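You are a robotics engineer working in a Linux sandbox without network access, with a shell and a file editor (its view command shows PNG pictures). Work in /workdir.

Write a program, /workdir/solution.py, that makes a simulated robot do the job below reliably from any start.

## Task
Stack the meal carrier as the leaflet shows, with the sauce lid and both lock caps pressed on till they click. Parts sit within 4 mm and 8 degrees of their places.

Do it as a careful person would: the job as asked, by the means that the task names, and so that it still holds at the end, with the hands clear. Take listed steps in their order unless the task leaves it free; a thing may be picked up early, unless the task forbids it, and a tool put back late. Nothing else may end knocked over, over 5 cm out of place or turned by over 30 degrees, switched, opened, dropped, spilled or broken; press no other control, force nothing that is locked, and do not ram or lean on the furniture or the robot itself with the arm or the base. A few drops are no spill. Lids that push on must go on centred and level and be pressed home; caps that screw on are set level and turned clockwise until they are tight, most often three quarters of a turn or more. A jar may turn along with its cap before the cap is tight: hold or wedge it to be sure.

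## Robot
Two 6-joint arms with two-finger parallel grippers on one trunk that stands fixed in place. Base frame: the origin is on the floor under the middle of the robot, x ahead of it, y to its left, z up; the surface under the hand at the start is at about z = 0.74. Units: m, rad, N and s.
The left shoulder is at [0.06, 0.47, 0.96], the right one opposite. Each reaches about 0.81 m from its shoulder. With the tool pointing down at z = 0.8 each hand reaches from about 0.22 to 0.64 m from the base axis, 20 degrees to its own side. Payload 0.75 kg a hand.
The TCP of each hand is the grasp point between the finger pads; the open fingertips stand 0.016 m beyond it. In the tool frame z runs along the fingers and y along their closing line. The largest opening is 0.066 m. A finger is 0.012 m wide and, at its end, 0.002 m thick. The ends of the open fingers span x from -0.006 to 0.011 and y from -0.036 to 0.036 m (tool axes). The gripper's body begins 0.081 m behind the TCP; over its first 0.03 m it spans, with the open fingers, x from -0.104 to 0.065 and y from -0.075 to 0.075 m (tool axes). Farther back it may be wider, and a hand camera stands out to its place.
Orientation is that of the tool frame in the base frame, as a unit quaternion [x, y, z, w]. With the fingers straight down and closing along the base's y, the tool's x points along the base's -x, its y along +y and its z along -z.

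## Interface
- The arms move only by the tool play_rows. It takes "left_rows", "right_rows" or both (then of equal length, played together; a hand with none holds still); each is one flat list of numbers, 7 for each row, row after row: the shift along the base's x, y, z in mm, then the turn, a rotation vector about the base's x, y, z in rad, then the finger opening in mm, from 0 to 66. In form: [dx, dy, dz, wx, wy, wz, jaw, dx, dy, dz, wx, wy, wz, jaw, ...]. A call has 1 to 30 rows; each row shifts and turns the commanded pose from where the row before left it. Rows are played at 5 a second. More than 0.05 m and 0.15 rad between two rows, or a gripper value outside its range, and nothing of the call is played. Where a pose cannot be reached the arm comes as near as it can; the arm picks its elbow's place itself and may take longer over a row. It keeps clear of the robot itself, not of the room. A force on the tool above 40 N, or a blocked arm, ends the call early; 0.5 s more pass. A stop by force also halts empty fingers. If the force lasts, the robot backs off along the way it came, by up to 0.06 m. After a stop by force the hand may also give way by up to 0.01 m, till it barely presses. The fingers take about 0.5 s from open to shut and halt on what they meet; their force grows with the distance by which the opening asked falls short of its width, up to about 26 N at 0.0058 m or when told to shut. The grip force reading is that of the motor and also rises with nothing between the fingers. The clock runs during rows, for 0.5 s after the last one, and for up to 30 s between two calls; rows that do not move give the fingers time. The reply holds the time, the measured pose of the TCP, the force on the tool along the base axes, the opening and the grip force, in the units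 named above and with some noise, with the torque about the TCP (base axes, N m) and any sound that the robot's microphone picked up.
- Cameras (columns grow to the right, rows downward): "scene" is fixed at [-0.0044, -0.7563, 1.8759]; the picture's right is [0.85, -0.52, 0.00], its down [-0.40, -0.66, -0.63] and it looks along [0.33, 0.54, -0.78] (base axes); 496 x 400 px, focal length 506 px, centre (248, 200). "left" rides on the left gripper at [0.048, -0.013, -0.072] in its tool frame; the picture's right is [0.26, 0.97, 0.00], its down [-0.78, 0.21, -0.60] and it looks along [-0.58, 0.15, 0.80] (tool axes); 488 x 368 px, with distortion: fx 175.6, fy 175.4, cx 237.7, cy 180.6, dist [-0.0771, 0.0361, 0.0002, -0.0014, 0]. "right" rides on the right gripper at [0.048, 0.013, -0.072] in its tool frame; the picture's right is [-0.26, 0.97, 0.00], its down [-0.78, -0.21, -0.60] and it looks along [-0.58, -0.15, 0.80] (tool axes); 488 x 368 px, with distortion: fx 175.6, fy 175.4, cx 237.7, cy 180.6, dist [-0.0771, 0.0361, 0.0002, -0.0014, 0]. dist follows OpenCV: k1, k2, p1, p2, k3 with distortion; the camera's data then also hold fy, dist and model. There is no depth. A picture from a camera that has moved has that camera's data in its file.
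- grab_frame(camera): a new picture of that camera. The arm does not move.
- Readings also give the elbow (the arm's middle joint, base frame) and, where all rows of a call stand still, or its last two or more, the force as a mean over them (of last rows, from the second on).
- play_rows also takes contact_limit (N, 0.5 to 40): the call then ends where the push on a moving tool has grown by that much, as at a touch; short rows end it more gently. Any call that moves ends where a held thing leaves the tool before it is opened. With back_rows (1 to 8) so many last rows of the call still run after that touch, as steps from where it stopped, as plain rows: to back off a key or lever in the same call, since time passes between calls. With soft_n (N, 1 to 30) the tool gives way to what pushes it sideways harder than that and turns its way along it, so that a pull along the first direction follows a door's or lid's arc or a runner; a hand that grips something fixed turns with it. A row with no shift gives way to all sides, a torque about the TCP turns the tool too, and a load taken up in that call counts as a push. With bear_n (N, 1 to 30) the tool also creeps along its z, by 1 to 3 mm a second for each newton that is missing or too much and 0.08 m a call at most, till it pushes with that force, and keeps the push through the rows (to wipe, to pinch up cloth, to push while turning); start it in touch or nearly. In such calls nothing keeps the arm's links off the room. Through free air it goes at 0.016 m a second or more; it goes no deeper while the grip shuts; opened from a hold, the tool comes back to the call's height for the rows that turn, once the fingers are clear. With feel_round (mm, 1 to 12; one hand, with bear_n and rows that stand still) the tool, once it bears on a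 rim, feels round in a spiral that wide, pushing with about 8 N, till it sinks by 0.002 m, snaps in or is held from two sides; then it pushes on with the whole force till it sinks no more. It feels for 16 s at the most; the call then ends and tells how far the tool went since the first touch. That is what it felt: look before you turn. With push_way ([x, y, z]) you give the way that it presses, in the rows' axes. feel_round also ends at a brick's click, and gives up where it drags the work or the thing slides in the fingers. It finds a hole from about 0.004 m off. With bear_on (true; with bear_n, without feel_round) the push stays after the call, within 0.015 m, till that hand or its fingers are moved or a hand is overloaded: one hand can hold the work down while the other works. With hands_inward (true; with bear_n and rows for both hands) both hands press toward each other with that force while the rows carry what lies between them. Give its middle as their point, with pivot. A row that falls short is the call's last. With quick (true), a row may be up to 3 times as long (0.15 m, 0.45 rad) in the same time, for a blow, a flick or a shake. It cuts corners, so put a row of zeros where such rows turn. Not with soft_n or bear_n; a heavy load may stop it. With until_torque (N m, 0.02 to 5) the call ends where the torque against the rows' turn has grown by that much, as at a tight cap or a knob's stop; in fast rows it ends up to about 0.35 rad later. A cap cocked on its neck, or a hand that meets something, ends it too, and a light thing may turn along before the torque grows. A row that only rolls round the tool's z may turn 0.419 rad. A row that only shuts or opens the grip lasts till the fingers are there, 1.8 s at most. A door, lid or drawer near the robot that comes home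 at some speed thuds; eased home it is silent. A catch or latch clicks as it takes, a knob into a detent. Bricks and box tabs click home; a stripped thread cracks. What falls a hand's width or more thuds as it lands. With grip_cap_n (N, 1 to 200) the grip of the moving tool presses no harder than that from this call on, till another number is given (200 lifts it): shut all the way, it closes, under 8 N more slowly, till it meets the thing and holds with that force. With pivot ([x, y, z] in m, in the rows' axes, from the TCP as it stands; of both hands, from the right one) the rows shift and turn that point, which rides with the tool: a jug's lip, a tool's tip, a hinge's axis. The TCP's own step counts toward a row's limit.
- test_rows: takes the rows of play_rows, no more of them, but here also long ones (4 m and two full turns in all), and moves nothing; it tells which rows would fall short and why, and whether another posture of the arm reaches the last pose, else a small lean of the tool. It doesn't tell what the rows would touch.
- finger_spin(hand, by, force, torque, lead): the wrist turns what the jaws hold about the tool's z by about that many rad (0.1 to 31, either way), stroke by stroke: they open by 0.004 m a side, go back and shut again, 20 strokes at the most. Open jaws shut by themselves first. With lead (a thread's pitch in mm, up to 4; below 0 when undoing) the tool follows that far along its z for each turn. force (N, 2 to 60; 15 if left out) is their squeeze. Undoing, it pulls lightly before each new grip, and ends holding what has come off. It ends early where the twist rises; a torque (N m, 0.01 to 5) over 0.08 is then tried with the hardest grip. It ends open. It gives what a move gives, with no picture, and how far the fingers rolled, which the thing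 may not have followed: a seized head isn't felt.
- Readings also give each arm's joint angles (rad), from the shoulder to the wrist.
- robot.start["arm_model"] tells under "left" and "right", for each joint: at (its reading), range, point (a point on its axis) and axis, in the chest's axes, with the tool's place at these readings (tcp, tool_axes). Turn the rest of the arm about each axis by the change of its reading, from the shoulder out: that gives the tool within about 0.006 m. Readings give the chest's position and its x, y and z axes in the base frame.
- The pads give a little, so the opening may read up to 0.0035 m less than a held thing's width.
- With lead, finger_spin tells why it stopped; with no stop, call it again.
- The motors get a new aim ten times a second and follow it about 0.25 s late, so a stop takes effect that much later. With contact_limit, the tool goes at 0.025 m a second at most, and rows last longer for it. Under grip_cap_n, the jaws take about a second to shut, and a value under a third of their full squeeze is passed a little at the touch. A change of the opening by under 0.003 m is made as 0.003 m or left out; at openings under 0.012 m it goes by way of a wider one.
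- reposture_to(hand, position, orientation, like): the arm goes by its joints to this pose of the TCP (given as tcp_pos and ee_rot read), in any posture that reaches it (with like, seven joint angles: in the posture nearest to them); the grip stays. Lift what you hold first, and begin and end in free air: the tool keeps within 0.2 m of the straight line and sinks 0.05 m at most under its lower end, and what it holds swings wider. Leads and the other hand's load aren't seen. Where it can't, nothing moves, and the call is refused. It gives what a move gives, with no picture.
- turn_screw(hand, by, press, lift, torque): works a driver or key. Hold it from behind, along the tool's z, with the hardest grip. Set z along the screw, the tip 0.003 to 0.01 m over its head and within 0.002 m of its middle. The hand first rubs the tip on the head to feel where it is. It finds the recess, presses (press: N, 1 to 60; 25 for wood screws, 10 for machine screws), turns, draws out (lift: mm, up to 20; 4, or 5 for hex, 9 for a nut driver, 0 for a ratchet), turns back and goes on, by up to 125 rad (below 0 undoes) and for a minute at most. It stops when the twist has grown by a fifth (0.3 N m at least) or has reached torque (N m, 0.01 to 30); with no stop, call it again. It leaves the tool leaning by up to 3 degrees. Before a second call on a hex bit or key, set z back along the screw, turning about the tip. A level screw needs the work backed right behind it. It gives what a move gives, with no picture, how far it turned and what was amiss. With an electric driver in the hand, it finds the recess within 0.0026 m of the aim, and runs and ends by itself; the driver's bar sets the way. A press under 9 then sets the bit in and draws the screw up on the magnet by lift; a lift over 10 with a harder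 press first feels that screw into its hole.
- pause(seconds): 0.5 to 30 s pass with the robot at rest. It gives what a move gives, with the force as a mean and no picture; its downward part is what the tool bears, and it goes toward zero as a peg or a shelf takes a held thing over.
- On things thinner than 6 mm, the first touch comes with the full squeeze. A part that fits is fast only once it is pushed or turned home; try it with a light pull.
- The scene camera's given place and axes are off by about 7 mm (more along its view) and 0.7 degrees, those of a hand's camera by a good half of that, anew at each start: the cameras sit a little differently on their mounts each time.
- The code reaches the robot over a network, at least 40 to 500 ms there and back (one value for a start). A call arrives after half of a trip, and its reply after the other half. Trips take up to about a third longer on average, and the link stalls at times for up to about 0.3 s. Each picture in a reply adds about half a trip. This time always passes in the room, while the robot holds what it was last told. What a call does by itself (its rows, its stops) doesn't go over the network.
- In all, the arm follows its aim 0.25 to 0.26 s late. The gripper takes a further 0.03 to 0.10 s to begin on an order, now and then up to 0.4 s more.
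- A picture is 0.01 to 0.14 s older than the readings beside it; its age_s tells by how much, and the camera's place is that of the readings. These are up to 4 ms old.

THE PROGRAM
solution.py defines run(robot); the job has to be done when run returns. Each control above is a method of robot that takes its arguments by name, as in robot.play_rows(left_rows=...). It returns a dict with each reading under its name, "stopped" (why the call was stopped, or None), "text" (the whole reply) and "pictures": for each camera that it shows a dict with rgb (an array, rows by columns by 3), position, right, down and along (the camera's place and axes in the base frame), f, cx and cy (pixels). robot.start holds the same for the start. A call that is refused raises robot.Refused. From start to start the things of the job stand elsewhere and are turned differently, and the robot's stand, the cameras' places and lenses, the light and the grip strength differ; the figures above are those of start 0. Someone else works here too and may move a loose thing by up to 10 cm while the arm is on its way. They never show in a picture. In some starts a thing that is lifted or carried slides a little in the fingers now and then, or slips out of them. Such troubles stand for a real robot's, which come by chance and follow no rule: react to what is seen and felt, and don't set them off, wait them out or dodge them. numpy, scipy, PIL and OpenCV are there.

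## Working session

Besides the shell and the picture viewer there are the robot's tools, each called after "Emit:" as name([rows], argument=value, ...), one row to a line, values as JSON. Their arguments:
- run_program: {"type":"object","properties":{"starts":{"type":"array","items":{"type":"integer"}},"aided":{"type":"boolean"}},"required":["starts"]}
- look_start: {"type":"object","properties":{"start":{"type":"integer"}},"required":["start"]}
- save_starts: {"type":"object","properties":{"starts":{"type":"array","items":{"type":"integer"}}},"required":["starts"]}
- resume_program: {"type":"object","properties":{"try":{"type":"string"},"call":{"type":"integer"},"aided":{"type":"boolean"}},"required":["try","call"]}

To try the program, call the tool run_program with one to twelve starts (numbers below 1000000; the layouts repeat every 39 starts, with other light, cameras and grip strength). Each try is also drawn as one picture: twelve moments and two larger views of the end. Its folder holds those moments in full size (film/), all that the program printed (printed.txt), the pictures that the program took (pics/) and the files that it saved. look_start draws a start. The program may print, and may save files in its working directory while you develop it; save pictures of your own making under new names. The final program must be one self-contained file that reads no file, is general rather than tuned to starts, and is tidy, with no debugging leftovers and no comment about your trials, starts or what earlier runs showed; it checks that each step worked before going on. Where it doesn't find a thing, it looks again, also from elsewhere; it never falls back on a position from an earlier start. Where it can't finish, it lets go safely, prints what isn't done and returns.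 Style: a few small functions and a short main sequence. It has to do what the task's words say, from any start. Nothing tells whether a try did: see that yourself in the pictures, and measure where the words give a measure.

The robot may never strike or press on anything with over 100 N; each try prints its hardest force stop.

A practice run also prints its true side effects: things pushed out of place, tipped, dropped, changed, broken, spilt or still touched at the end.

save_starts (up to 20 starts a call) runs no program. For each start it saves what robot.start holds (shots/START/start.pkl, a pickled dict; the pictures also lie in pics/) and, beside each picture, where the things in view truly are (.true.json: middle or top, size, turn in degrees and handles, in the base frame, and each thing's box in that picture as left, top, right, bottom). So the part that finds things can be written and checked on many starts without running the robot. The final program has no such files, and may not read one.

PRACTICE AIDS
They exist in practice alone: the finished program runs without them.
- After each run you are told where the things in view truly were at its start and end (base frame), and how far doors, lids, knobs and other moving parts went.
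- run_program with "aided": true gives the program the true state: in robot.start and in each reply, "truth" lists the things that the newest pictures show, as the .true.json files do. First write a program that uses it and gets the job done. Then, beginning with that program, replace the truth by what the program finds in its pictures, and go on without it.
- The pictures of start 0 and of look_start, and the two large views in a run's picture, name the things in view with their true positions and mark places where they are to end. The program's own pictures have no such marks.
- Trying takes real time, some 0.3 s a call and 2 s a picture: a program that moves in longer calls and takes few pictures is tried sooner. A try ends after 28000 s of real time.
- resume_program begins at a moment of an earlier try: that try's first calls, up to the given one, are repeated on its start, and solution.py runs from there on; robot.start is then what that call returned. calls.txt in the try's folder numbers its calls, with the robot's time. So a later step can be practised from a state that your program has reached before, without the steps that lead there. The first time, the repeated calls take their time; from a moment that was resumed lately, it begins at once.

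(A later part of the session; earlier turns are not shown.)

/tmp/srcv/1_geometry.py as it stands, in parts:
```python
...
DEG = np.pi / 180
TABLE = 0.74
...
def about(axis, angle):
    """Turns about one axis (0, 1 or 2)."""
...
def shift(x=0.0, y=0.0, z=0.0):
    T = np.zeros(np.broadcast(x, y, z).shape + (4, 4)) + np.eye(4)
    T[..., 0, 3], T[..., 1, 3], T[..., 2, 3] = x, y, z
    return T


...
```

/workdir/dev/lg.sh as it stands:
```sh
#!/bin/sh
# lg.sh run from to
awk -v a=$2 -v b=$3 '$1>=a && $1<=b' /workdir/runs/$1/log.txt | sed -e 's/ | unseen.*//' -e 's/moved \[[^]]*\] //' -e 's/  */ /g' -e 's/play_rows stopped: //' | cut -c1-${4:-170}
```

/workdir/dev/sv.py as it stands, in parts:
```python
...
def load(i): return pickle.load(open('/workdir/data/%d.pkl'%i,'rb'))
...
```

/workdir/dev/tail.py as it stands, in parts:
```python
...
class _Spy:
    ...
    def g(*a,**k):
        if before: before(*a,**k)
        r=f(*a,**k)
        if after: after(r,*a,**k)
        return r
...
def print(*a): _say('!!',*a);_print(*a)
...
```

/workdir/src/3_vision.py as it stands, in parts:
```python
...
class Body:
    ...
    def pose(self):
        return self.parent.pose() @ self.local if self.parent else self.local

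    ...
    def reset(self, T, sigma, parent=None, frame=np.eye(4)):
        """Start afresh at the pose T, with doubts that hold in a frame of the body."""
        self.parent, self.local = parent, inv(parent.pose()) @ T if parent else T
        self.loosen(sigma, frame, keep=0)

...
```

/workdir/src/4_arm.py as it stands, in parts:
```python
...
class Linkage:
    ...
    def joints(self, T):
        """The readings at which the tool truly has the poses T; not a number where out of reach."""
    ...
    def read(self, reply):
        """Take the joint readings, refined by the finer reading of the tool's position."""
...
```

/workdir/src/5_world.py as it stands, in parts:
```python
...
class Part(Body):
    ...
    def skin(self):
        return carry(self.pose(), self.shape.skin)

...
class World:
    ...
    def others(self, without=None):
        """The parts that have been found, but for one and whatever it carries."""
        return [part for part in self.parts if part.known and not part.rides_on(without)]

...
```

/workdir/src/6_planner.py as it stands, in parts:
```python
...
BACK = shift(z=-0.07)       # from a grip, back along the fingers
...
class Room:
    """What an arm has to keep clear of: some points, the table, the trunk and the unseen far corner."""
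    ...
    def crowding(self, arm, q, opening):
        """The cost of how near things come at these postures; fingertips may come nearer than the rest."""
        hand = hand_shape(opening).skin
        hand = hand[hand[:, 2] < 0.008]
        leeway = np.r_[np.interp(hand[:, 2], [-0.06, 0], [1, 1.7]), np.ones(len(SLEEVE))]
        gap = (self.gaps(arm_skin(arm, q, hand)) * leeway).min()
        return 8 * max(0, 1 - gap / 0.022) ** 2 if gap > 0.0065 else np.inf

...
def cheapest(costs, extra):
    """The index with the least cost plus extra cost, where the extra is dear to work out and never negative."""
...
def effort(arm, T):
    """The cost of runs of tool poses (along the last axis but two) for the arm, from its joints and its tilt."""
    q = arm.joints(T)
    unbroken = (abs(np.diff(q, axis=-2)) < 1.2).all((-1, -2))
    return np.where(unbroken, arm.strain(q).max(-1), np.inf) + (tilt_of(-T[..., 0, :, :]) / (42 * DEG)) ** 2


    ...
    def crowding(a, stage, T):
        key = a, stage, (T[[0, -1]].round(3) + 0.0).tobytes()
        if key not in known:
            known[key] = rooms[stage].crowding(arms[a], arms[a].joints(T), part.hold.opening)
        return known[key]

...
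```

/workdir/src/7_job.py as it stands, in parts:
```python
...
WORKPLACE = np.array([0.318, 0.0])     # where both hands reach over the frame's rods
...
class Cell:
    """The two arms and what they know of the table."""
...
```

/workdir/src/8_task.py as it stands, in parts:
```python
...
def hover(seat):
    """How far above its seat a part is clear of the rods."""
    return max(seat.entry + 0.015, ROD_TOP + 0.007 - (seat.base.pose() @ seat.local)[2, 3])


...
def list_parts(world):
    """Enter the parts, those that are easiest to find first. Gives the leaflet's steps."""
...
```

View /workdir/runs/037_start384/film.png

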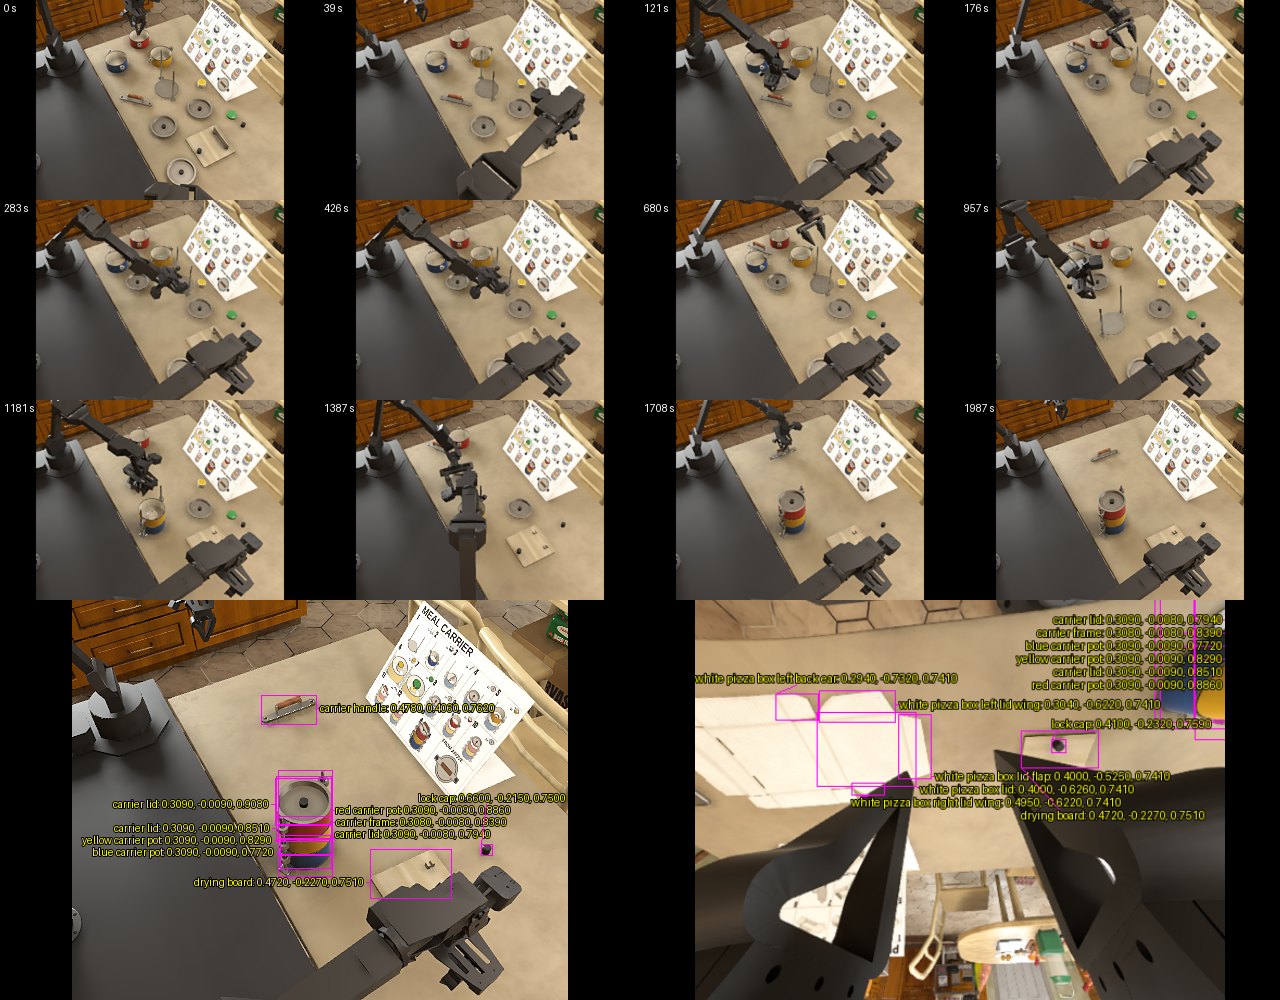

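```bash
cd /workdir && cat dev/tail.py; grep -n -i "plan\|choose" runs/037_start384/log.txt | cut -c1-200 | awk 'NR%1==0' | head -80
```

```text
# ---- development logging (not part of the final file)
import pickle, time, traceback
_NAMES={'blue pot':'blue carrier pot','yellow pot':'yellow carrier pot','red pot':'red carrier pot','lid':'carrier lid','frame':'carrier frame','handle':'carrier handle','leaflet':'meal carrier leaflet','board':'drying board','divider':'pot divider'}
_LOG=[];_TXT=[];_S={'n':0,'clock':0,'truth':[],'cell':None}
def _say(*a): _TXT.append('%4d %6.1f '%(_S['n'],_S['clock'])+' '.join(str(x) for x in a))
def _f(v,k=1000,n=1): return '['+' '.join('%.*f'%(n,x*k) for x in np.ravel(v))+']'
class _Spy:
    def __init__(s,r): s.r=r;s.start=r.start;s.Refused=r.Refused
    def __getattr__(s,name):
        def call(**k):
            _S['n']+=1;d=getattr(s.r,name)(**k);_S['clock']=d.get('clock',_S['clock'])
            e={a:b for a,b in d.items() if a!='pictures'}
            if d.get('pictures'):
                e['pictures']={c:{a:b for a,b in p.items() if a!='rgb'} for c,p in d['pictures'].items()};_S['truth']=d.get('truth') or []
            _LOG.append(('call',_S['n'],name,k,e))
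            if d.get('stopped') or d.get('heard') or 'out of reach' in d.get('text',''): _say('   *',name,'stopped:',d.get('stopped'),'heard:',d.get('heard'),'OOR' if 'out of reach' in d.get('text','') else '')
            return d
        return call
def _snap(cell):
    B=cell.world.belief.bodies;ix=lambda b:B.index(b) if b is not None else None
    out=[]
    for b in B:
        d={k:(v.copy() if isinstance(v,np.ndarray) else v) for k,v in b.__dict__.items() if isinstance(v,(np.ndarray,float,int,bool,str))}
        for k in('parent','held'):
            if hasattr(b,k): d[k]=('ref',ix(getattr(b,k)))
        out.append(d)
    return cell.world.belief.cov.copy(),out
def _err(p):
    c=[t for t in _S['truth'] if t['name']==_NAMES.get(p.name,p.name)]
    if not c: return None
    X=p.pose();m=carry(X,(p.shape.skin.min(0)+p.shape.skin.max(0))[None]/2)[0]
    t=min(c,key=lambda t:size(m-t['centre']))
    return m-t['centre'],((yaw_of(X)/DEG-t['yaw']+90)%180-90 if p.shape.turns else 0),t
def _tell(p):
    e=_err(p)
    if e is None: return '%s z%.0f t%.0f'%(p.name,p.pose()[2,3]*1000,tilt_of(p.pose())/DEG)
    return '%s err%s y%.1f t%.0f/%d true%s foot%.0f'%(p.name,_f(e[0]),e[1],tilt_of(p.pose())/DEG,e[2]['tilt'],_f(e[2]['centre'][:2],n=0),e[2]['foot_top_z'][0]*1000)
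def _wrap(owner,name,before=None,after=None):
    f=owner[name] if isinstance(owner,dict) else getattr(owner,name)
    def g(*a,**k):
        if before: before(*a,**k)
        r=f(*a,**k)
        if after: after(r,*a,**k)
        return r
    owner.__setitem__(name,g) if isinstance(owner,dict) else setattr(owner,name,g)
_M={}
def _keep(r,w,view,parts,*a,**k): _M.clear();_M.update(r)
_wrap(World,'update',after=_keep)
def _look0(cell,arm,part,*a,**k): _LOG.append(('snap',_S['n']+1,arm.side,cell.world.belief.bodies.index(part),_snap(cell)));_S['was']=part.pose()
def _look1(r,cell,arm,part,*a,**k):
    m=_M.get(part);base=_S.get('base')
    _say('  look',arm.side[0],'q%.2f w%.0f'%(m.quality,m.weight) if m else 'unseen','moved',_f(part.pose()[:3,3]-_S['was'][:3,3]),_tell(part),
         *(['|','q%.2f'%_M[base].quality if _M.get(base) else 'unseen',_tell(base)] if base is not None and base is not part else []))
_wrap(Cell,'look',_look0,_look1)
_wrap(Cell,'survey',after=lambda r,c:_say('survey',' | '.join('%s %s'%(p.name,_f(p.pose()[:3,3],n=0)) for p in c.world.others())))
_wrap(World,'search',after=lambda r,w,p,*a,**k:_say('  search',p.name,*['%.2f %s t%.0f'%(q,_f(T[:3,3],n=0),tilt_of(T)/DEG) for q,T,_ in r[:2]]))
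_wrap(Cell,'pick',lambda c,p,plan:_say('pick',p.name,plan.arm.side,'tilt %.0f'%(tilt_of(-p.pose()@plan.reach)/DEG)),lambda r,c,p,plan:_say('  width %.1f'%(plan.arm.width*1000)))
_wrap(Cell,'find',lambda c,p,*a,**k:_say('find',p.name))
_wrap(Cell,'put_aside',lambda c,p,*a:(_S.update(base=None),_say('aside',p.name)))
_wrap(globals(),'stack',lambda c,p,s:(_S.update(base=s.base),_say('STACK',p.name)))
_wrap(Cell,'release',lambda c,arm,*a,**k:_say('  release'))
def _home(r,arm,T,*a,**k): _say('  home',_f(T[:3,3]-arm.pose()[:3,3]),_f(turn_of(T@inv(arm.pose())),1/DEG))
_wrap(Arm,'home_in',after=_home)
_wrap(Arm,'press',after=lambda r,arm,T,f,*a,**k:_say('  press',f,_f(T[:3,3]-arm.pose()[:3,3]),_f(turn_of(T@inv(arm.pose())),1/DEG)))
_wrap(Cell,'__init__',after=lambda r,c,*a:_S.update(cell=c))
_print=print
def print(*a): _say('!!',*a);_print(*a)
_run=run
def run(robot):
    t=time.process_time()
    try: _run(_Spy(robot))
    except Exception: print(traceback.format_exc()[-700:])
    _say('end cpu %.0f'%(time.process_time()-t))
    open('log.txt','w').write('\n'.join(_TXT)+'\n');pickle.dump(_LOG,open('log.pkl','wb'))
```

```bash
cd /workdir && sed -n 285,304p src/7_job.py; cat dev/plan.py
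```

```text
    taken = cKDTree(np.vstack([other.skin() for other in cell.world.others(part)] + [reserved])[:, :2])
    low, high = np.maximum(cell.bounds[0] + 0.04, [0.25, -0.46]), np.minimum(cell.bounds[1] - 0.04, [0.62, 0.55])
    places = np.array(corners(spread(low[0], high[0], 0.02), spread(low[1], high[1], 0.02), [TABLE]))
    to_work, to_shoulder, to_part = (size(places[:, :2] - p[:2]) for p in (WORKPLACE, arm.shoulder, part.pose()[:, 3]))
    places = places[(to_work > 0.135) & (to_shoulder < 0.575) & (to_part > 0.03)]
    yaws = np.arange(0, 180, 30 if part.shape.turns else 180) * DEG
    spots = (shift(*places.T)[:, None] @ about(2, yaws)).reshape(-1, 4, 4)
    outline = part.shape.skin[::len(part.shape.skin) // 80 + 1]
    gaps = taken.query(carry(spots, outline)[..., :2], distance_upper_bound=0.07)[0].min(1).clip(None, 0.07)
    reach = size(spots[:, :2, 3] - arm.shoulder[:2])
    prices = 10 * (1 - gaps / 0.07) ** 2 + ((reach - 0.42) / 0.15) ** 2 + 3 * size(spots[:, :2, 3] - part.pose()[:2, 3])
    best = [i for i in np.argsort(prices)[:40] if gaps[i] > 0.01][::1 if part.shape.turns else 4]
    ways = about(2, np.arange(0, 360, 180 if part.shape.turns else 20) * DEG)
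    extras = np.zeros(len(ways))
    if part.name in TIPPED and (part.fallen or part.name == "divider"):
        homeward = unit(arm.shoulder - spots[best, :3, 3]) @ ways[:, :3, 1].T
        extras = np.concatenate([price + 3 * homeward * (tilt == 90) for tilt, price in TIPPED[part.name]], axis=1)
        ways = np.concatenate([ways @ about(0, tilt * DEG) for tilt, _ in TIPPED[part.name]])
        ways = shift(z=-carry(ways, part.shape.skin)[..., 2].min(1)) @ ways
    return (spots[best, None] @ ways).reshape(-1, 4, 4), (prices[best, None] + extras).ravel()
"""planner test: ideal arms, perfect sight"""
from lib import *
NAMES={'blue pot':'blue carrier pot','yellow pot':'yellow carrier pot','red pot':'red carrier pot','lid':'carrier lid','frame':'carrier frame','handle':'carrier handle','leaflet':'meal carrier leaflet','board':'drying board','divider':'pot divider'}
import json
def layout(i): return json.load(open('/workdir/data/truth.json'))[str(i)]
class Robot:
    Refused=KeyError
    def __init__(s,i):
        s.start=pickle.load(open(f'/workdir/shots/{i}/start.pkl','rb'));s.d=dict(s.start);s.L={k:Linkage(Belief(),k) for k in('left','right')};s.P={};s.clock=0;s.pics=0
        for k,a in s.L.items(): a.read(s.d);s.P[k]=a.links(a.q-SAG)[-1]
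    def play_rows(s,contact_limit=None,**kw):
        s.d=dict(s.d,stopped=None,text='',heard='snap');s.clock+=.9
        for k,a in s.L.items():
            if k+'_rows' in kw:
                T=s.P[k]
                for r in np.reshape(kw[k+'_rows'],(-1,7)):
                    assert size(r[:3])<50 and size(r[3:6])<.15,r
                    p=T[:3,3]+r[:3]/1000;T=pose(turn=r[3:6])@T;T[:3,3]=p;s.clock+=max(.2,size(r[:3])/25*bool(contact_limit))
                    q=a.joints(T);assert np.isfinite(q).all();a.q=a.q+0;a.q=np.clip(a.q,q+SAG-FRICTION,q+SAG+FRICTION)
                s.P[k]=T;s.d[k+'_joint angles']=np.insert(a.q,2,0);s.d[k+'_tcp_pos']=a.pose()[:3,3];s.d[k+'_grip_width']=r[6]/1000 or s.want
        return s.d
def test(i,verbose=0):
    T=layout(i);rb=Robot(i);out=[];t0=time.time()
    def survey(cell):
        for arm in cell.arms: arm.follow([survey_posture(arm,*SURVEY[0])])
        left=list(T)
        for p in cell.world.parts:
            c=[t for t in left if t['name']==NAMES.get(p.name,p.name)]
            if p.name=='divider': p.known=True;continue
            if c:
                t=c[0];left.remove(t);X=true_pose(t)
                if t['tilt']>80: b=[u for u in T if 'board' in u['name']][0]['centre'];X=max((shift(*t['centre'])@about(2,(t['yaw']+k)*DEG)@LYING for k in(180,0)),key=lambda X:X[:3,2]@(X[:3,3]-b))
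                elif t['tilt']: X=shift(z=.006)@X
            elif p.name=='board': X=true_pose([t for t in T if 'div' in t['name']][0])@shift(0,-.05,-.009)
            elif p.name=='leaflet': X=shift(max(.76,max(t['centre'][0] for t in T if abs(t['centre'][1])<.25)+.17),.05,.74)@about(2,-np.pi/2)
            else: X=shift(.3,-.55-.06*len(out),.74);out.append('MISSING '+p.name)
            p.reset(X,np.zeros(6));p.known=True
        o=np.vstack([p.skin() for p in cell.world.others() if p.name!='leaflet'])[:,:2];cell.bounds=o.min(0),o.max(0)
    def look(cell,arm,part,around=None):
        rb.pics+=1
        for p in cell.world.parts: p.quality=1
        return 1
    def find(c,p):
        X=p.pose()
        if p.name in('lock cap','handle') and .2<tilt_of(X)<.6: p.reset(shift(X[0,3],X[1,3],.74)@about(2,yaw_of(X)),np.zeros(6))
    pick0,aside0=ORIG
    def pick(cell,part,plan):
        rb.want=(part.hold.widths[1]-3)*MM;X=part.pose()@plan.reach
        out.append('%s:%s%d%s'%(part.name.split()[-1][:3] if 'sauce' not in part.name else 's'+part.name[6],plan.arm.side[0],tilt_of(-X)/DEG+.5,'' if np.allclose(plan.grip,plan.reach) else '~%d'%(size(turn_of(inv(plan.grip)@plan.reach))/DEG+.5)));pick0(cell,part,plan)
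    def aside(cell,part,*r): out.append('(');aside0(cell,part,*r);out.append(')')
    Cell.survey,Cell.look,Cell.find,Cell.pick,Cell.put_aside=survey,look,find,pick,aside
    import lib;lib.print=lambda *a:out.append('!!'+' '.join(map(str,a)))
    try: run(rb)
    except Exception as e:
        if verbose: raise
        out.append('CRASH '+repr(e))
    print(i,' '.join(out),'sim %d pics %d cpu %d'%(rb.clock,rb.pics,time.time()-t0),flush=True)
ORIG=Cell.pick,Cell.put_aside
if __name__=='__main__':
    for i in eval(sys.argv[1]): test(i,len(sys.argv)>2)
```

```bash
cd /workdir && dev/lg.sh 037_start384 0 330 190 | grep -v "home\|press" | awk '!/search sauce|find sauce/' | head -90; echo ......; dev/lg.sh 037_start384 690 900 170 | grep -v "home\|press" | grep -n "handle" | grep -v "look" | head -70
```

```text
 38 56.4 search leaflet 0.51 [788 141 740] t0 0.20 [791 230 740] t0
 38 56.4 search blue pot 0.37 [320 416 740] t0 0.21 [510 526 740] t0
 38 56.4 search yellow pot 0.54 [547 337 740] t0 0.20 [510 526 740] t0
 38 56.4 search red pot 0.56 [510 526 740] t0
 38 56.4 search lid 0.69 [305 -271 740] t0 0.69 [348 -49 740] t0
 38 56.4 search lid 0.69 [348 -49 740] t0 0.65 [546 -43 740] t0
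 38 56.4 search lid 0.65 [546 -43 740] t0
 38 56.4 search frame 0.58 [474 144 740] t0
 38 56.4 search board 0.57 [478 -226 740] t0 0.24 [443 -224 740] t0
 38 56.4 search handle 0.46 [302 148 740] t0
 38 56.4 search lock cap 0.49 [668 -213 740] t0 0.44 [416 -231 749] t0
 38 56.4 search lock cap 0.45 [416 -231 749] t0 0.12 [527 -185 749] t0
 38 56.4 survey leaflet [788 143 740] | blue pot [320 414 740] | yellow pot [547 335 740] | red pot [509 524 740] | lid [305 -270 740] | lid [349 -48 740] | lid [546 -43 740] | frame [474 14
 38 56.4 STACK blue pot
 38 56.4 aside lid
 38 56.4 pick lid left tilt 15
 40 90.4 look l q0.69 w168 lid err[5.9 3.1 0.1] y0.0 t0/0 true[343 -50] foot740
 42 93.2 look l q0.64 w163 lid err[5.8 3.3 0.1] y0.0 t0/0 true[343 -50] foot740
 44 95.6 look l q0.56 w162 lid err[5.8 3.5 0.1] y0.0 t0/0 true[343 -50] foot740
 48 100.7 width 17.4
 50 102.6 look l q0.55 w124 lid err[5.4 3.8 -0.1] y0.0 t0/0 true[344 -51] foot776
 52 107.0 look l q0.53 w124 lid err[5.4 3.5 0.8] y0.0 t2/2 true[356 246] foot777
 54 112.0 release
 57 115.2 look l q0.68 w177 lid err[4.9 3.4 -0.0] y0.0 t0/0 true[358 246] foot740
 57 115.2 aside handle
 57 115.2 pick handle left tilt 0
 59 121.1 look l q0.51 w154 handle err[5.0 2.6 0.2] y-0.5 t0/0 true[298 145] foot740
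 61 124.7 look l q0.56 w149 handle err[4.6 2.8 0.2] y-0.5 t0/0 true[298 145] foot740
 63 127.2 look l q0.63 w127 handle err[4.4 3.0 0.1] y-0.4 t0/0 true[298 145] foot740
 65 130.6 width 14.7
 67 132.4 look l q0.57 w74 handle err[4.0 3.5 0.6] y0.2 t1/0 true[298 145] foot779
 69 136.7 look l q0.58 w75 handle err[4.0 6.4 -0.7] y0.1 t1/1 true[376 520] foot776
 71 141.5 release
 74 144.8 look l q0.48 w155 handle err[3.3 6.1 -0.0] y-0.4 t0/0 true[379 523] foot740
 74 144.8 pick frame left tilt 45
 76 152.2 look l q0.11 w110 frame err[-74.7 17.0 -0.4] y0.3 t0/0 true[548 127] foot740
 77 153.7 !! frame: it is not where it was
 77 153.7 find frame
 81 163.4 search frame 0.60 [554 130 740] t0 0.16 [469 53 740] t0
 85 175.8 search frame 0.58 [554 130 740] t0 0.29 [630 178 740] t0
 85 175.8 aside sauce tub
 85 175.8 !! sauce tub: it cannot be reached
 89 193.0 aside sauce tub
 89 193.0 !! sauce tub: it cannot be reached
 93 216.6 aside sauce tub
 93 216.6 !! sauce tub: it cannot be reached
 97 238.3 aside sauce tub
 97 238.3 !! sauce tub: it cannot be reached
 101 258.0 aside sauce tub
 101 258.0 !! sauce tub: it cannot be reached
 101 258.0 !! frame: gave up on the sauce tub
 101 258.0 find frame
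 105 271.6 search frame 0.59 [554 130 740] t0 0.27 [635 43 740] t0
 105 271.6 aside sauce tub
 105 271.6 !! sauce tub: it cannot be reached
 110 295.4 aside sauce tub
 110 295.4 !! sauce tub: it cannot be reached
 115 322.9 aside sauce tub
 115 322.9 !! sauce tub: it cannot be reached
 119 346.4 aside sauce tub
 119 346.4 !! sauce tub: it cannot be reached
 123 370.0 aside sauce tub
 123 370.0 !! sauce tub: it cannot be reached
 123 370.0 !! frame: gave up on the sauce tub
 123 370.0 find frame
 127 381.9 search frame 0.60 [553 131 740] t0 0.23 [617 50 740] t0
 127 381.9 aside sauce tub
 127 381.9 !! sauce tub: it cannot be reached
 133 414.2 aside sauce tub
 133 414.2 !! sauce tub: it cannot be reached
 137 436.6 aside sauce tub
 137 436.6 !! sauce tub: it cannot be reached
 141 456.4 aside sauce tub
 141 456.4 !! sauce tub: it cannot be reached
 145 479.5 aside sauce tub
 145 479.5 !! sauce tub: it cannot be reached
 145 479.5 !! frame: gave up on the sauce tub
 145 479.5 find frame
 149 491.1 search frame 0.61 [553 131 740] t0 0.19 [633 40 740] t0
 149 491.1 aside sauce tub
 149 491.1 !! sauce tub: it cannot be reached
 153 512.8 aside sauce tub
 153 512.8 !! sauce tub: it cannot be reached
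 157 536.3 aside sauce tub
 157 536.3 !! sauce tub: it cannot be reached
 161 560.2 aside sauce tub
 161 560.2 !! sauce tub: it cannot be reached
 165 582.3 aside sauce tub
 165 582.3 !! sauce tub: it cannot be reached
 165 582.3 !! frame: gave up on the sauce tub
......
8: 703 1711.2 aside handle
9: 703 1711.2 pick handle left tilt 0
18: 719 1733.5 !! handle: no grip suits its place
19: 719 1733.5 find handle
20: 723 1742.8 search handle 0.52 [483 469 740] t0
21: 723 1742.8 STACK handle
22: 723 1742.8 aside handle
23: 723 1742.8 pick handle left tilt 0
32: 739 1771.2 aside handle
33: 739 1771.2 pick handle left tilt 0
42: 758 1797.8 aside handle
43: 758 1797.8 pick handle left tilt 0
52: 774 1821.6 !! handle: no grip suits its place
53: 774 1821.6 find handle
54: 778 1829.2 search handle 0.56 [463 529 740] t0 0.14 [547 623 752] t96
55: 778 1829.2 STACK handle
56: 778 1829.2 aside handle
57: 778 1829.2 pick handle left tilt 0
66: 794 1859.2 aside handle
67: 794 1859.2 pick handle left tilt 0
76: 810 1882.6 aside handle
77: 810 1882.6 pick handle left tilt 0
83: 820 1895.4 !! handle: it slipped out of the fingers
84: 822 1898.7 find handle
85: 826 1906.5 search handle 0.47 [483 532 740] t0
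86: 826 1906.5 STACK handle
87: 826 1906.5 aside handle
88: 826 1906.5 pick handle left tilt 0
97: 842 1938.7 aside handle
98: 842 1938.7 pick handle left tilt 0
107: 859 1962.3 aside handle
108: 859 1962.3 pick handle left tilt 0
117: 875 1984.3 !! handle: no grip suits its place
118: 875 1984.3 !! Stopped: gave up on the handle. Not stacked: handle, lock cap, lock cap.
```

```bash
cd /workdir && cat src/5_world.py | sed -n 1,140p; grep -n "def handle_shape" -A14 src/2_shapes.py; cat dev/lib.py | head -30
```

```text
# ---------------------------------------------------------------- the things on the table

Hold = namedtuple("Hold", "grips pads widths opening leans roll push")


def hold(places, tilts, widths, opening, depth=4.5, leans=(0,), roll=0, push=0):
    """How to take a part. A place is where the pads meet it, `depth` mm from their tips, y being the closing line.

    A good grip reads between the two widths. The hand may lean sideways as it closes, and a round bar may roll
    between the pads by some degrees. To get at a thin plate, the tips push on what it lies on with some newtons.
    """
    pads = shift(2.5 * MM, 0, (16 - depth) * MM)
    ways = about(2, np.array([[0], [np.pi]])) @ about(1, np.pi - np.array(tilts) * DEG) @ inv(pads)
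    grips = (places[:, None] @ ways.reshape(-1, 4, 4)).reshape(-1, 4, 4)
    return Hold(grips, pads, widths, opening, pads @ about(0, np.array(leans) * DEG) @ inv(pads), roll * DEG, push)


SLIDE = np.array([1 * DEG, 4 * DEG, 1.5 * DEG, 2 * MM, 0.4 * MM, 2 * MM])     # of a part between the pads
SEEN = 0.3                                                                    # the least share of edges borne out


class Part(Body):
    def __init__(self, belief, name, shape, radius, holds):
        super().__init__(belief, np.eye(4), np.zeros(6))
        self.name, self.shape, self.radius, self.holds = name, shape, radius, holds
        self.small = size(shape.skin[:, :2]).max() < 0.03
        self.known, self.snapped, self.quality = False, False, 0

    @property
    def fallen(self):
        return tilt_of(self.pose()) > 1

    @property
    def hold(self):
        """How to take the part as it stands or lies now; None if it is not to be moved."""
        return self.holds[-1 if self.fallen else 0] if self.holds else None

    def doubt(self, tilt, yaw, side, height):
        return doubt(tilt, yaw * bool(self.shape.turns), side, height)

    def skin(self):
        return carry(self.pose(), self.shape.skin)

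    def covers(self, points):
        """Which points lie over the part's outline."""
        local = carry(inv(self.pose()), points)[..., :2]
        if self.shape.turns == 1:
            return (abs(local) < abs(self.shape.skin[:, :2]).max(0)).all(-1)
        return size(local) < self.radius

    def upset(self):
        """The covariance of a mishap that may have shifted the part unseen."""
        if isinstance(self.parent, Linkage):
            root = adjoint(inv(self.local) @ self.hold.pads) * SLIDE * [6, 3, 4, 2.5, 3, 2.5]
            return root @ root.T
        stacked = self.parent and self.parent.hold
        raised = 4 if self.small else 0.2     # a small part may stand on the board's edge
        return np.diag(self.doubt(*(5, 3, 2.5, 3) if stacked else (raised, 8, 12, raised)) ** 2)

    def root(self):
        return self.parent.root() if isinstance(self.parent, Part) else self

    def rides_on(self, other):
        return self is other or isinstance(self.parent, Part) and self.parent.rides_on(other)


Sighting = namedtuple("Sighting", "rating pose views")


class World:
    def __init__(self):
        self.belief = Belief()
        self.parts = []

    def add(self, name, shape, radius, *holds):
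        self.parts.append(Part(self.belief, name, shape, radius * MM, holds))
        return self.parts[-1]

    def others(self, without=None):
        """The parts that have been found, but for one and whatever it carries."""
        return [part for part in self.parts if part.known and not part.rides_on(without)]

    def screens(self, without=None):
        return [(part.shape, part.pose()) for part in self.others(without)]

    def assembly(self, part):
        """The shape of a part together with all that it carries."""
        shape = Shape(part.shape.turns)
        shape.yaws = part.shape.yaws
        for other in [part] + [other for other in self.parts if other.rides_on(part) and other is not part]:
            shape.include(other.shape, inv(part.pose()) @ other.pose())
        return shape

    def observe(self, view, part, least, suspect):
        """Match one part in the view and, if it fits, learn from it. None if too little of it is in sight."""
        view.pose, T = view.arm.camera.pose(), part.pose()
        edges, spots = view.visible(part.shape, T, self.screens() + view.screens)
        relative = inv(view.pose) @ T
        if len(edges) < 12 or view.trace(edges, relative)[3].sum() < 10:
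            return None
        H = adjoint(inv(T)) @ (part.jacobian() - view.arm.camera.jacobian())
        prior = H @ self.belief.cov @ H.T + np.diag(doubt(0.2, 0.2, 0.3, 0.3) ** 2)
        match = view.fit(edges, spots, relative, prior)
        watched = isinstance(part.parent, Linkage) and part.parent is not view.arm
        if suspect and (match.quality < 0.23 or not watched):
            rival = view.fit(edges, spots, relative, prior + part.upset())
            if rival.quality * rival.tint ** 0.3 > max(0.36, match.quality * 1.3 + 2.5 / match.weight):
                match, prior = rival, prior + part.upset()
                self.belief.fade(part.slot, 1, part.upset())
        part.quality = max(part.quality, match.quality)
        if match.quality > least:
            self.belief.learn(H, prior, match.step, match.cov)
        return match

    def update(self, view, parts, least=0.33, suspect=None):
        """Match parts in the view: first the one that may have been shifted, then the largest in the picture."""
        def rank(part):
            edges = view.visible(part.shape, part.pose(), self.screens() + view.screens)[0]
            return part is suspect, view.trace(edges, inv(view.pose) @ part.pose())[3].sum()

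        now, view.arm.q = view.arm.q, view.q
        view.arm.settle()
        view.pose = view.arm.camera.pose()
        matches = {part: self.observe(view, part, least, part is suspect) for part in sorted(parts, key=rank)[::-1]}
        view.pose, view.arm.q = view.arm.camera.pose(), now
        return matches

    def vacant(self, part, points):
        """Which of these places on the table no other part takes up."""
        taken = [other.covers(points) for other in self.others(part) if other.name != "board"]
        return ~np.any(taken + [points[..., 0] < (0.6 if part and part.name == "leaflet" else 0.215)], axis=0)

    def boarded(self, part, points):
        """For each of these places round a part, 1 if it is over the board and 0 if not."""
        return sum((other.covers(points) for other in self.others(part) if other.name == "board"), 0 * points[..., 0])

    def polish(self, shape, views, poses, sigma):
        """The best poses near the given ones, by random search; with few views it is thorough and gives several."""
92:def handle_shape():
93-    handle = Shape(2).include(Shape().tube(8.8, 0, -35, 35), shift(z=0.0352) @ about(1, 90 * DEG))
94-    handle.solid(Block(corners((-62, 62), (-11.2, 11.2), (0, 7))))
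95-    handle.paint("wood", corners(range(-30, 31, 10), (-5, 5), [42.6]))
96-    for s in (-1, 1):
97-        handle.solid(Block(corners((35 * s, 38 * s), (-8, 8), (7, 40))))
98-        handle.tube(12, 5, 0, 8, 71 * s, 0).circle(12, 8, x=71 * s).circle(6.6, 8, x=71 * s).circle(12, 0, x=71 * s)
99-        handle.line((-62, 11.3 * s, 7), (62, 11.3 * s, 7)).line((-62, 11.2 * s, 0), (62, 11.2 * s, 0))
100-    return handle
101-
102-
103-def puck_shape(radius, height, colour):
104-    puck = Shape().tube(radius, 0, 0, height).circle(radius, height).circle(radius, 0)
105-    return puck.paint(colour, np.vstack([rim(radius * 0.3, height, 5), rim(radius * 0.65, height, 5)]))
106-
import sys,glob,pickle,time,os
os.environ.setdefault('OMP_NUM_THREADS','1');os.environ.setdefault('OPENBLAS_NUM_THREADS','1')
import numpy as np,cv2
cv2.setNumThreads(1)
np.set_printoptions(precision=4,suppress=True,linewidth=200)
_src={_f:open(_f).read() for _f in sorted(glob.glob(os.environ.get('SRC','/workdir/src')+'/[0-9]_*.py'))}
for _k in filter(None,os.environ.get('VAR','').split('+')):
    for _a,_b in eval(open('/workdir/dev/variants.txt').read())[_k]:
        assert sum(t.count(_a) for t in _src.values())==1,_a
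        _src={f:t.replace(_a,_b) for f,t in _src.items()}
for _f,_t in _src.items(): exec(compile(_t,_f,'exec'))
def tile(ims,cols,dst):
    h=max(i.shape[0] for i in ims);w=max(i.shape[1] for i in ims);o=np.zeros((h*((len(ims)+cols-1)//cols),w*cols,3),'uint8')
    for n,i in enumerate(ims): o[h*(n//cols):h*(n//cols)+i.shape[0],w*(n%cols):w*(n%cols)+i.shape[1]]=i
    cv2.imwrite(dst,o)
def canvas(v,k=1,mask=True):
    im=np.ascontiguousarray(v.rgb[...,::-1])
    im=cv2.resize(im,None,fx=k,fy=k,interpolation=cv2.INTER_CUBIC)
    if mask:
        m=cv2.resize(v.free,None,fx=k,fy=k,interpolation=0).astype('uint8');c,_=cv2.findContours(m,cv2.RETR_LIST,cv2.CHAIN_APPROX_NONE);cv2.drawContours(im,c,-1,(255,0,255),1)
    return im
def dots(im,px,k=1,col=(0,255,0)):
    for p in (px+.5)*k-.5:
        x,y=int(round(p[0])),int(round(p[1]))
        if 0<=x<im.shape[1]-1 and 0<=y<im.shape[0]-1: im[y:y+1+(k>2),x:x+1+(k>2)]=col
    return im
def true_pose(t):
    c=t['centre'];return shift(c[0],c[1],t['foot_top_z'][0])@about(2,t['yaw']*DEG)
SEATED=(.2,.6,.8,.3)
RIV=[]
```

```bash
cd /workdir && grep -n "stopped: [^N]" runs/037_start382/log.txt | cut -c1-200; n=$(grep -m1 "stopped: .*force\|45" runs/037_start382/log.txt | head -1); grep -n "STACK\|aside\|!!" runs/037_start382/log.txt
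```

```text
201: 348  739.8    * play_rows stopped: stopped in row 1 (right hand): the force on the tool passed its limit at 45 N (the readings are from after the stop); the commanded pose is now the measured one
16:  38   67.8 STACK blue pot
17:  38   67.8 aside handle
29:  54  127.1 aside sauce tub
51:  98  225.8 aside lid
93: 170  368.9 STACK divider
115: 209  443.6 STACK lid
142: 252  529.6 STACK yellow pot
164: 289  602.7 STACK sauce tub
187: 329  684.1 STACK sauce lid
190: 334  698.8 aside sauce lid
245: 414  856.7 STACK lid
266: 452  924.5 STACK red pot
288: 486  988.5 STACK lid
309: 522 1052.3 STACK handle
330: 556 1112.5 STACK lock cap
355: 598 1201.6 STACK lock cap
```

```bash
cd /workdir && dev/lg.sh 037_start382 329 414 200; python - <<'E'
import pickle
L=pickle.load(open('/workdir/runs/037_start382/log.pkl','rb'))
import numpy as np
for e in L:
    if e[0]=='call' and 343<=e[1]<=350 and e[2]=='play_rows':
        k=e[3];r=np.reshape(k.get('right_rows',k.get('left_rows')),(-1,7));d=e[4]
        print(e[1],len(r),r[:,:3].sum(0).round(1),r[-1,6],k.get('contact_limit'),d['right_tcp_pos'],d['right_contact_force'],d['right_grip_width'])
E
```

```text
 329 684.1 look r q0.66 w79 sauce tub err[0.3 -3.5 0.1] y0.0 t0/0 true[320 3] foot805 | q0.55 yellow pot err[1.1 -4.1 0.4] y-0.3 t0/0 true[319 4] foot802
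 329 684.1 STACK sauce lid
 329 684.1 find sauce lid
 334 698.8 search sauce lid 0.46 [663 -370 746] t15
 334 698.8 aside sauce lid
 334 698.8 pick sauce lid right tilt 11
 336 716.2 look r q0.78 w67 sauce lid err[-0.1 -7.4 -2.5] y0.0 t14/14 true[666 -363] foot739
 338 719.6 look r q0.78 w69 sauce lid err[-0.2 -7.4 -2.2] y0.0 t14/14 true[666 -363] foot739
 340 722.6 look r q0.69 w70 sauce lid err[-0.4 -7.4 -1.9] y0.0 t14/14 true[666 -363] foot739
 340 722.6 home [-0.3 -0.8 -1.5] [0.3 -0.4 0.0]
 341 725.0 width 45.6
 343 727.1 look r q0.73 w54 sauce lid err[-0.9 -7.4 -2.3] y0.0 t16/17 true[665 -362] foot773
 345 732.0 look r q0.74 w52 sauce lid err[-2.3 -7.1 -0.7] y0.0 t2/3 true[385 -404] foot780
 347 738.3 press 1 [2.7 -0.7 -2.0] [-0.3 -0.1 0.5]
 347 738.3 release
 348 739.8 * stopped in row 1 (right hand): the force on the tool passed its limit at 45 N (the readings are from after the stop); the commanded pose is now the measured one heard: None 
 350 741.9 look r q0.82 w70 sauce lid err[-2.7 -7.3 -0.3] y0.0 t0/0 true[393 -401] foot740
 350 741.9 find sauce lid
 354 752.4 search sauce lid 0.66 [391 -400 740] t0
 354 752.4 pick sauce lid right tilt 0
 356 765.9 look r q0.71 w63 sauce lid err[-2.7 -5.6 -0.5] y0.0 t0/0 true[393 -401] foot740
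 358 770.0 look r q0.72 w64 sauce lid err[-2.6 -5.7 -0.6] y0.0 t0/0 true[393 -401] foot740
 360 773.1 look r q0.70 w65 sauce lid err[-2.7 -5.6 -0.5] y0.0 t0/0 true[393 -401] foot740
 361 775.3 home [-1.1 -0.3 -0.7] [0.1 -0.3 -0.3]
 362 777.1 width 45.4
 364 779.3 look r q0.81 w48 sauce lid err[-1.5 -5.6 -0.2] y0.0 t1/1 true[395 -400] foot781
 366 785.0 look l unseen sauce lid err[-1.1 -5.4 -0.8] y0.0 t1/1 true[396 -400] foot782
 369 792.5 look r q0.69 w48 sauce lid err[0.9 -3.8 0.2] y0.0 t0/0 true[312 1] foot942
 370 792.5 look l unseen sauce lid err[1.0 -4.0 0.2] y0.0 t0/0 true[312 1] foot942
 373 801.1 look r q0.73 w49 sauce lid err[1.0 -3.5 0.4] y0.0 t0/0 true[321 5] foot835
 374 801.1 look l q0.64 w50 sauce lid err[1.2 -3.4 -0.0] y0.0 t0/0 true[321 5] foot835
 378 808.1 home [-0.1 -0.0 -0.9] [0.7 -0.4 0.0]
 380 811.8 press 2 [-1.5 -3.7 -4.8] [-0.9 0.6 -0.1]
 381 811.8 look r q0.67 w43 sauce lid err[1.3 -3.8 -0.3] y0.0 t2/1 true[321 7] foot832
 382 811.8 look l q0.62 w49 sauce lid err[1.2 -2.7 -0.5] y0.0 t2/1 true[321 6] foot832
 384 815.5 look r q0.72 w51 sauce lid err[1.1 -3.3 -0.0] y0.0 t1/1 true[322 6] foot839
 385 815.5 look l q0.56 w51 sauce lid err[1.3 -3.3 -0.4] y0.0 t1/1 true[322 6] foot839
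 387 819.7 home [-0.3 -0.1 -0.0] [-0.0 -0.2 0.1]
 389 823.4 press 2 [-0.4 -3.2 -5.1] [-0.7 0.5 0.1]
 390 823.4 look r q0.71 w51 sauce lid err[1.0 -2.8 -0.3] y0.0 t1/1 true[320 6] foot832
 391 823.4 look l q0.63 w49 sauce lid err[1.0 -2.8 -0.6] y0.0 t1/1 true[320 6] foot832
 393 827.2 look r q0.72 w51 sauce lid err[0.5 -3.0 0.3] y0.0 t1/1 true[320 4] foot839
 394 827.2 look l q0.59 w51 sauce lid err[0.7 -3.2 -0.8] y0.0 t0/1 true[320 4] foot839
 395 830.1 home [0.1 -0.1 -2.1] [0.5 -0.2 0.1]
 397 834.5 press 2 [-0.6 -1.8 -4.4] [-0.1 0.1 0.1]
 398 834.5 look r q0.74 w51 sauce lid err[0.2 -3.2 0.1] y0.0 t0/1 true[320 3] foot832
 399 834.5 look l q0.65 w50 sauce lid err[0.4 -3.3 -0.3] y0.0 t0/1 true[320 3] foot831
 401 838.5 look r q0.76 w51 sauce lid err[1.0 -4.0 -0.3] y0.0 t1/1 true[321 5] foot839
 402 838.5 look l q0.61 w52 sauce lid err[1.1 -4.1 -0.5] y0.0 t1/1 true[321 5] foot840
 404 842.7 home [0.2 -0.3 -2.5] [0.0 -0.1 -0.0]
 406 846.7 press 2 [1.2 0.1 -0.1] [0.1 -0.1 0.0]
 407 846.7 look r q0.75 w51 sauce lid err[0.5 -3.6 0.1] y0.0 t1/1 true[319 3] foot828
 408 846.7 look l q0.70 w50 sauce lid err[0.5 -3.5 -0.2] y0.0 t0/1 true[319 3] foot828
 409 850.6 * None heard: snap 
 409 850.6 press 7 [0.6 -0.4 1.2] [0.1 0.1 0.1]
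 410 853.0 press 0 [0.7 0.0 0.0] [0.2 -0.0 0.1]
 410 853.0 release
 413 856.7 look r q0.63 w64 sauce lid err[0.8 -3.8 0.4] y0.0 t0/0 true[319 3] foot827
 414 856.7 look l q0.72 w66 sauce lid err[1.0 -3.6 0.1] y0.0 t0/0 true[319 3] foot827
 414 856.7 STACK lid
 414 856.7 pick lid right tilt 0
344 13 [-287.8  -39.8  -25.7] 0.0 None [0.384, -0.403, 0.7974] [2.7, 1.1, -1.7] 0.0456
346 6 [  8.4   2.  -47.5] 0.0 20 [0.3915, -0.4013, 0.7576] [-10.1, -2.0, 15.8] 0.0454
347 7 [ 0.5 -0.5 -1.7] 0.0 None [0.3916, -0.4011, 0.7576] [-11.6, -1.9, 20.3] 0.0454
348 3 [0. 0. 0.] 66.0 None [0.3886, -0.4006, 0.7583] [0.0, 0.3, 2.4] 0.0565
349 6 [-0.4 33.8 69.2] 66.0 None [0.3843, -0.3699, 0.8195] [0.3, 0.3, -2.8] 0.0654
```

```bash
cd /workdir && cat > dev/seats.py <<'E'
"""which arm can put each part, for frame places round the workplace"""
from lib import *
rng=np.random.default_rng(0)
class R: start=pickle.load(open('/workdir/shots/0/start.pkl','rb'))
def test(lo,hi,n):
    res={}
    for it in range(n):
        cell=Cell(R);steps=list_parts(cell.world);frame=steps[0][1].base
        a=rng.uniform(0,6.28);r=rng.uniform(lo,hi);yaw=rng.uniform(-90,90)
        frame.reset(shift(WORKPLACE[0]+r*np.cos(a),r*np.sin(a),TABLE)@about(2,yaw*DEG),np.zeros(6));frame.known=True
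        for k,(part,s) in enumerate(steps):
            turns=about(2,np.arange(0,360,180 if part.shape.turns else 15)*DEG)
            courses=shift(z=np.array([hover(s),s.entry,0]))@(s.base.pose()@s.local@turns)[:,None]
            room=Room([o.skin() for o in cell.world.others(part)]);g=part.holds[0].grips
            T=courses[:1 if not part.shape.turns else 2,None]@g[None,:,None];T=np.concatenate([T,T[...,-1:,:,:]@np.array([BACK@shift(z=.035),BACK])],-3)
            ok=[]
            for arm in cell.arms:
                b=cheapest(effort(arm,T),lambda i,j:room.crowding(arm,arm.joints(T[i,j]),part.holds[0].opening))
                ok.append(b is not None)
            res.setdefault((k,part.name),[]).append(ok)
            part.reset(s.base.pose()@s.local,np.zeros(6),s.base);part.known=True
    print(lo,hi,' | '.join('%s L%.2f R%.2f any%.2f'%(k[1],*np.mean(v,0),np.any(v,1).mean()) for k,v in res.items() if not np.all(v)),flush=True)
test(0,.02,80);test(.02,.03,80);test(.03,.06,60)
E
time python dev/seats.py
```

```text
Still running in the background as job /tmp/bash_jobs.1000/481b4600e29e (pid 28561).
```

```bash
cat /tmp/bash_jobs.1000/481b4600e29e/stdout
```

```text
(no output)
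```

```bash
kill -- -$(cat /tmp/bash_jobs.1000/481b4600e29e/pid); cd /workdir && python - <<'E'
s=open('dev/seats.py').read()
s=s.replace("b=cheapest(effort(arm,T),lambda i,j:room.crowding(arm,arm.joints(T[i,j]),part.holds[0].opening))\n                ok.append(b is not None)",
"e=effort(arm,T);ix=[ij for ij in zip(*np.unravel_index(np.argsort(e,axis=None),e.shape)) if np.isfinite(e[ij])][:12]\n                ok.append(any(np.isfinite(room.crowding(arm,arm.joints(T[ij]),part.holds[0].opening)) for ij in ix))")
s=s.replace("test(0,.02,80);test(.02,.03,80);test(.03,.06,60)","test(*eval(sys.argv[1]))")
open('dev/seats.py','w').write(s)
E
(time timeout 200 python dev/seats.py "0,.02,40") 2>&1 | grep -v "^$\|user\|sys" & (timeout 200 python dev/seats.py ".02,.03,40"); wait
```

```text
0.02 0.03 blue pot L0.65 R0.42 any0.80 | divider L0.90 R0.97 any1.00 | lid L0.33 R0.40 any0.68 | yellow pot L0.95 R0.95 any1.00 | sauce tub L0.23 R0.23 any0.45 | sauce lid L0.30 R0.28 any0.57 | lid L0.88 R0.85 any0.97 | handle L1.00 R0.97 any1.00
0 0.02 blue pot L0.60 R0.38 any0.75 | divider L0.97 R1.00 any1.00 | lid L0.25 R0.07 any0.33 | yellow pot L0.93 R1.00 any1.00 | sauce tub L0.00 R0.00 any0.00 | sauce lid L0.05 R0.03 any0.07 | lid L0.80 R0.85 any0.90 | handle L1.00 R0.97 any1.00
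real	0m56.564s
```

```bash
cd /workdir && cat dev/resume.sh; ls dev; cat dev/resume_tail.py 2>/dev/null; grep -n "STACK handle" runs/037_start384/log.txt | head -2; dev/lg.sh 037_start384 655 690 150 | grep -v "home\|press"
```

```text
#!/bin/sh
# resume.sh "'028_start23','029_start28'" nsteps
cd /workdir; cat src/[0-9]_*.py dev/tail.py dev/resume_tail.py $3 > solution.py; echo "_CASES=[$1];_STEPS=${2:-1}" >> solution.py; python -c "import solution"
anchor.py
arm1.py
arm2.py
base.py
bore.py
c1.py
c2.py
c3.py
c4.py
c5.py
cap.py
crop.py
d1.py
d2.py
d3.py
d4.py
d5.py
d6.py
dbg.py
dbg2.py
drop_tail.py
drops.py
e1.py
e2.py
e3.py
e4.py
ed.py
ev.py
evs.sh
f1.py
f2.py
f3.py
fake.py
g1.py
g2.py
inner.py
lf.py
lg.sh
lib.py
mc.py
mc.sh
miss.py
mkdata.py
notes.py
p1.py
p10.py
p2.py
p3.py
p4.py
p5.py
p6.py
p7.py
p8.py
p9.py
plan.py
probe_cap.py
q1.py
rates.py
resume.sh
resume_tail.py
rp.py
rp.sh
s1.py
s2.py
seats.py
srch.py
stat.py
sv.py
t1.py
t2.py
t3.py
t4.py
t5.py
t6.py
tail.py
variants.txt
vis0.py
why.py
wq.py


# ---- practice: take up the state of an earlier try
import glob
def _case(robot):
    for name in _CASES:
        L=pickle.load(open('/workdir/runs/%s/log.pkl'%name,'rb'))
        for e in L:
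            if e[0]=='call' and 'left_tcp_pos' in e[4] and abs(e[4]['clock']-robot.start['clock'])<3 and size(np.array(e[4]['left_tcp_pos'])-robot.start['left_tcp_pos'])+size(np.array(e[4]['right_tcp_pos'])-robot.start['right_tcp_pos'])<.002: return name,e[1],L
def _restore(cell):
    name,n,L=_case(cell.robot);_,m,side,ip,(cov,B)=[e for e in L if e[0]=='snap' and e[1]<=n][-1]
    bodies=cell.world.belief.bodies;cell.world.belief.cov=cov.copy()
    for b,d in zip(bodies,B):
        for k,v in d.items(): setattr(b,k,(None if v[1] is None else bodies[v[1]]) if isinstance(v,tuple) else v.copy() if isinstance(v,np.ndarray) else v)
    for arm in cell.arms:
        arm.read(cell.robot.start);arm.sag,arm.aim=SAG.copy(),arm.q-SAG
        if arm.held and 'left the tool' in str(cell.robot.start.get('stopped')):
            T=arm.held.pose();arm.held.reset(shift(z=TABLE-T[2,3])@T,doubt(5,5,10,10));arm.held=None
    cell.bounds=np.array([.23,-.55]),np.array([.7,.46])
    _say('resumed',name,n,m);steps=_S['steps']
    del steps[:[p for p,_ in steps].index(bodies[ip])]
    del steps[_STEPS:]
    _S['first']=True
Cell.survey=_restore
_wrap(globals(),'list_parts',after=lambda r,w:_S.update(steps=r))
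def _first(*a):
    if _S.pop('first',0): raise Trouble('resumed')
_wrap(globals(),'stack',_first)
432: 613 1565.7 STACK handle
472: 670 1657.8 STACK handle
 656 1631.9 look l q0.66 w123 handle err[0.9 6.2 0.0] y0.6 t0/0 true[480 543] foot740
 657 1633.7 width 16.8
 659 1635.6 look l q0.51 w82 handle err[1.8 6.3 0.3] y0.2 t1/0 true[480 543] foot780
 661 1638.7 look l q0.53 w82 handle err[2.3 5.1 0.6] y-0.1 t1/1 true[479 506] foot778
 663 1644.0 release
 666 1647.3 look l q0.45 w155 handle err[3.3 4.7 -0.0] y0.3 t0/0 true[477 505] foot740
 666 1647.3 !! handle: no grip suits its place
 666 1647.3 find handle
 670 1657.8 search handle 0.57 [480 511 740] t0 0.15 [517 623 752] t96
 670 1657.8 STACK handle
 670 1657.8 aside handle
 670 1657.8 pick handle left tilt 0
 672 1668.1 look l q0.45 w155 handle err[3.5 4.9 0.1] y0.2 t0/0 true[477 505] foot740
 674 1671.0 look l q0.54 w148 handle err[2.5 4.9 0.1] y0.3 t0/0 true[477 505] foot740
 676 1673.5 look l q0.66 w123 handle err[2.2 4.9 0.1] y0.3 t0/0 true[477 505] foot740
 677 1675.3 width 16.8
 679 1677.1 look l q0.52 w86 handle err[1.8 4.7 0.4] y0.6 t1/0 true[477 505] foot779
 681 1680.3 look l q0.49 w86 handle err[2.3 6.4 0.1] y-0.0 t1/1 true[479 464] foot778
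 683 1685.3 release
 686 1688.6 look l q0.55 w156 handle err[2.9 5.9 -0.0] y-0.2 t0/0 true[480 464] foot740
 686 1688.6 aside handle
 686 1688.6 pick handle left tilt 0
 688 1690.5 look l q0.56 w155 handle err[3.0 6.2 -0.0] y-0.2 t0/0 true[480 464] foot740
 690 1693.4 look l q0.61 w147 handle err[2.2 6.4 -0.0] y-0.1 t0/0 true[480 464] foot740
```

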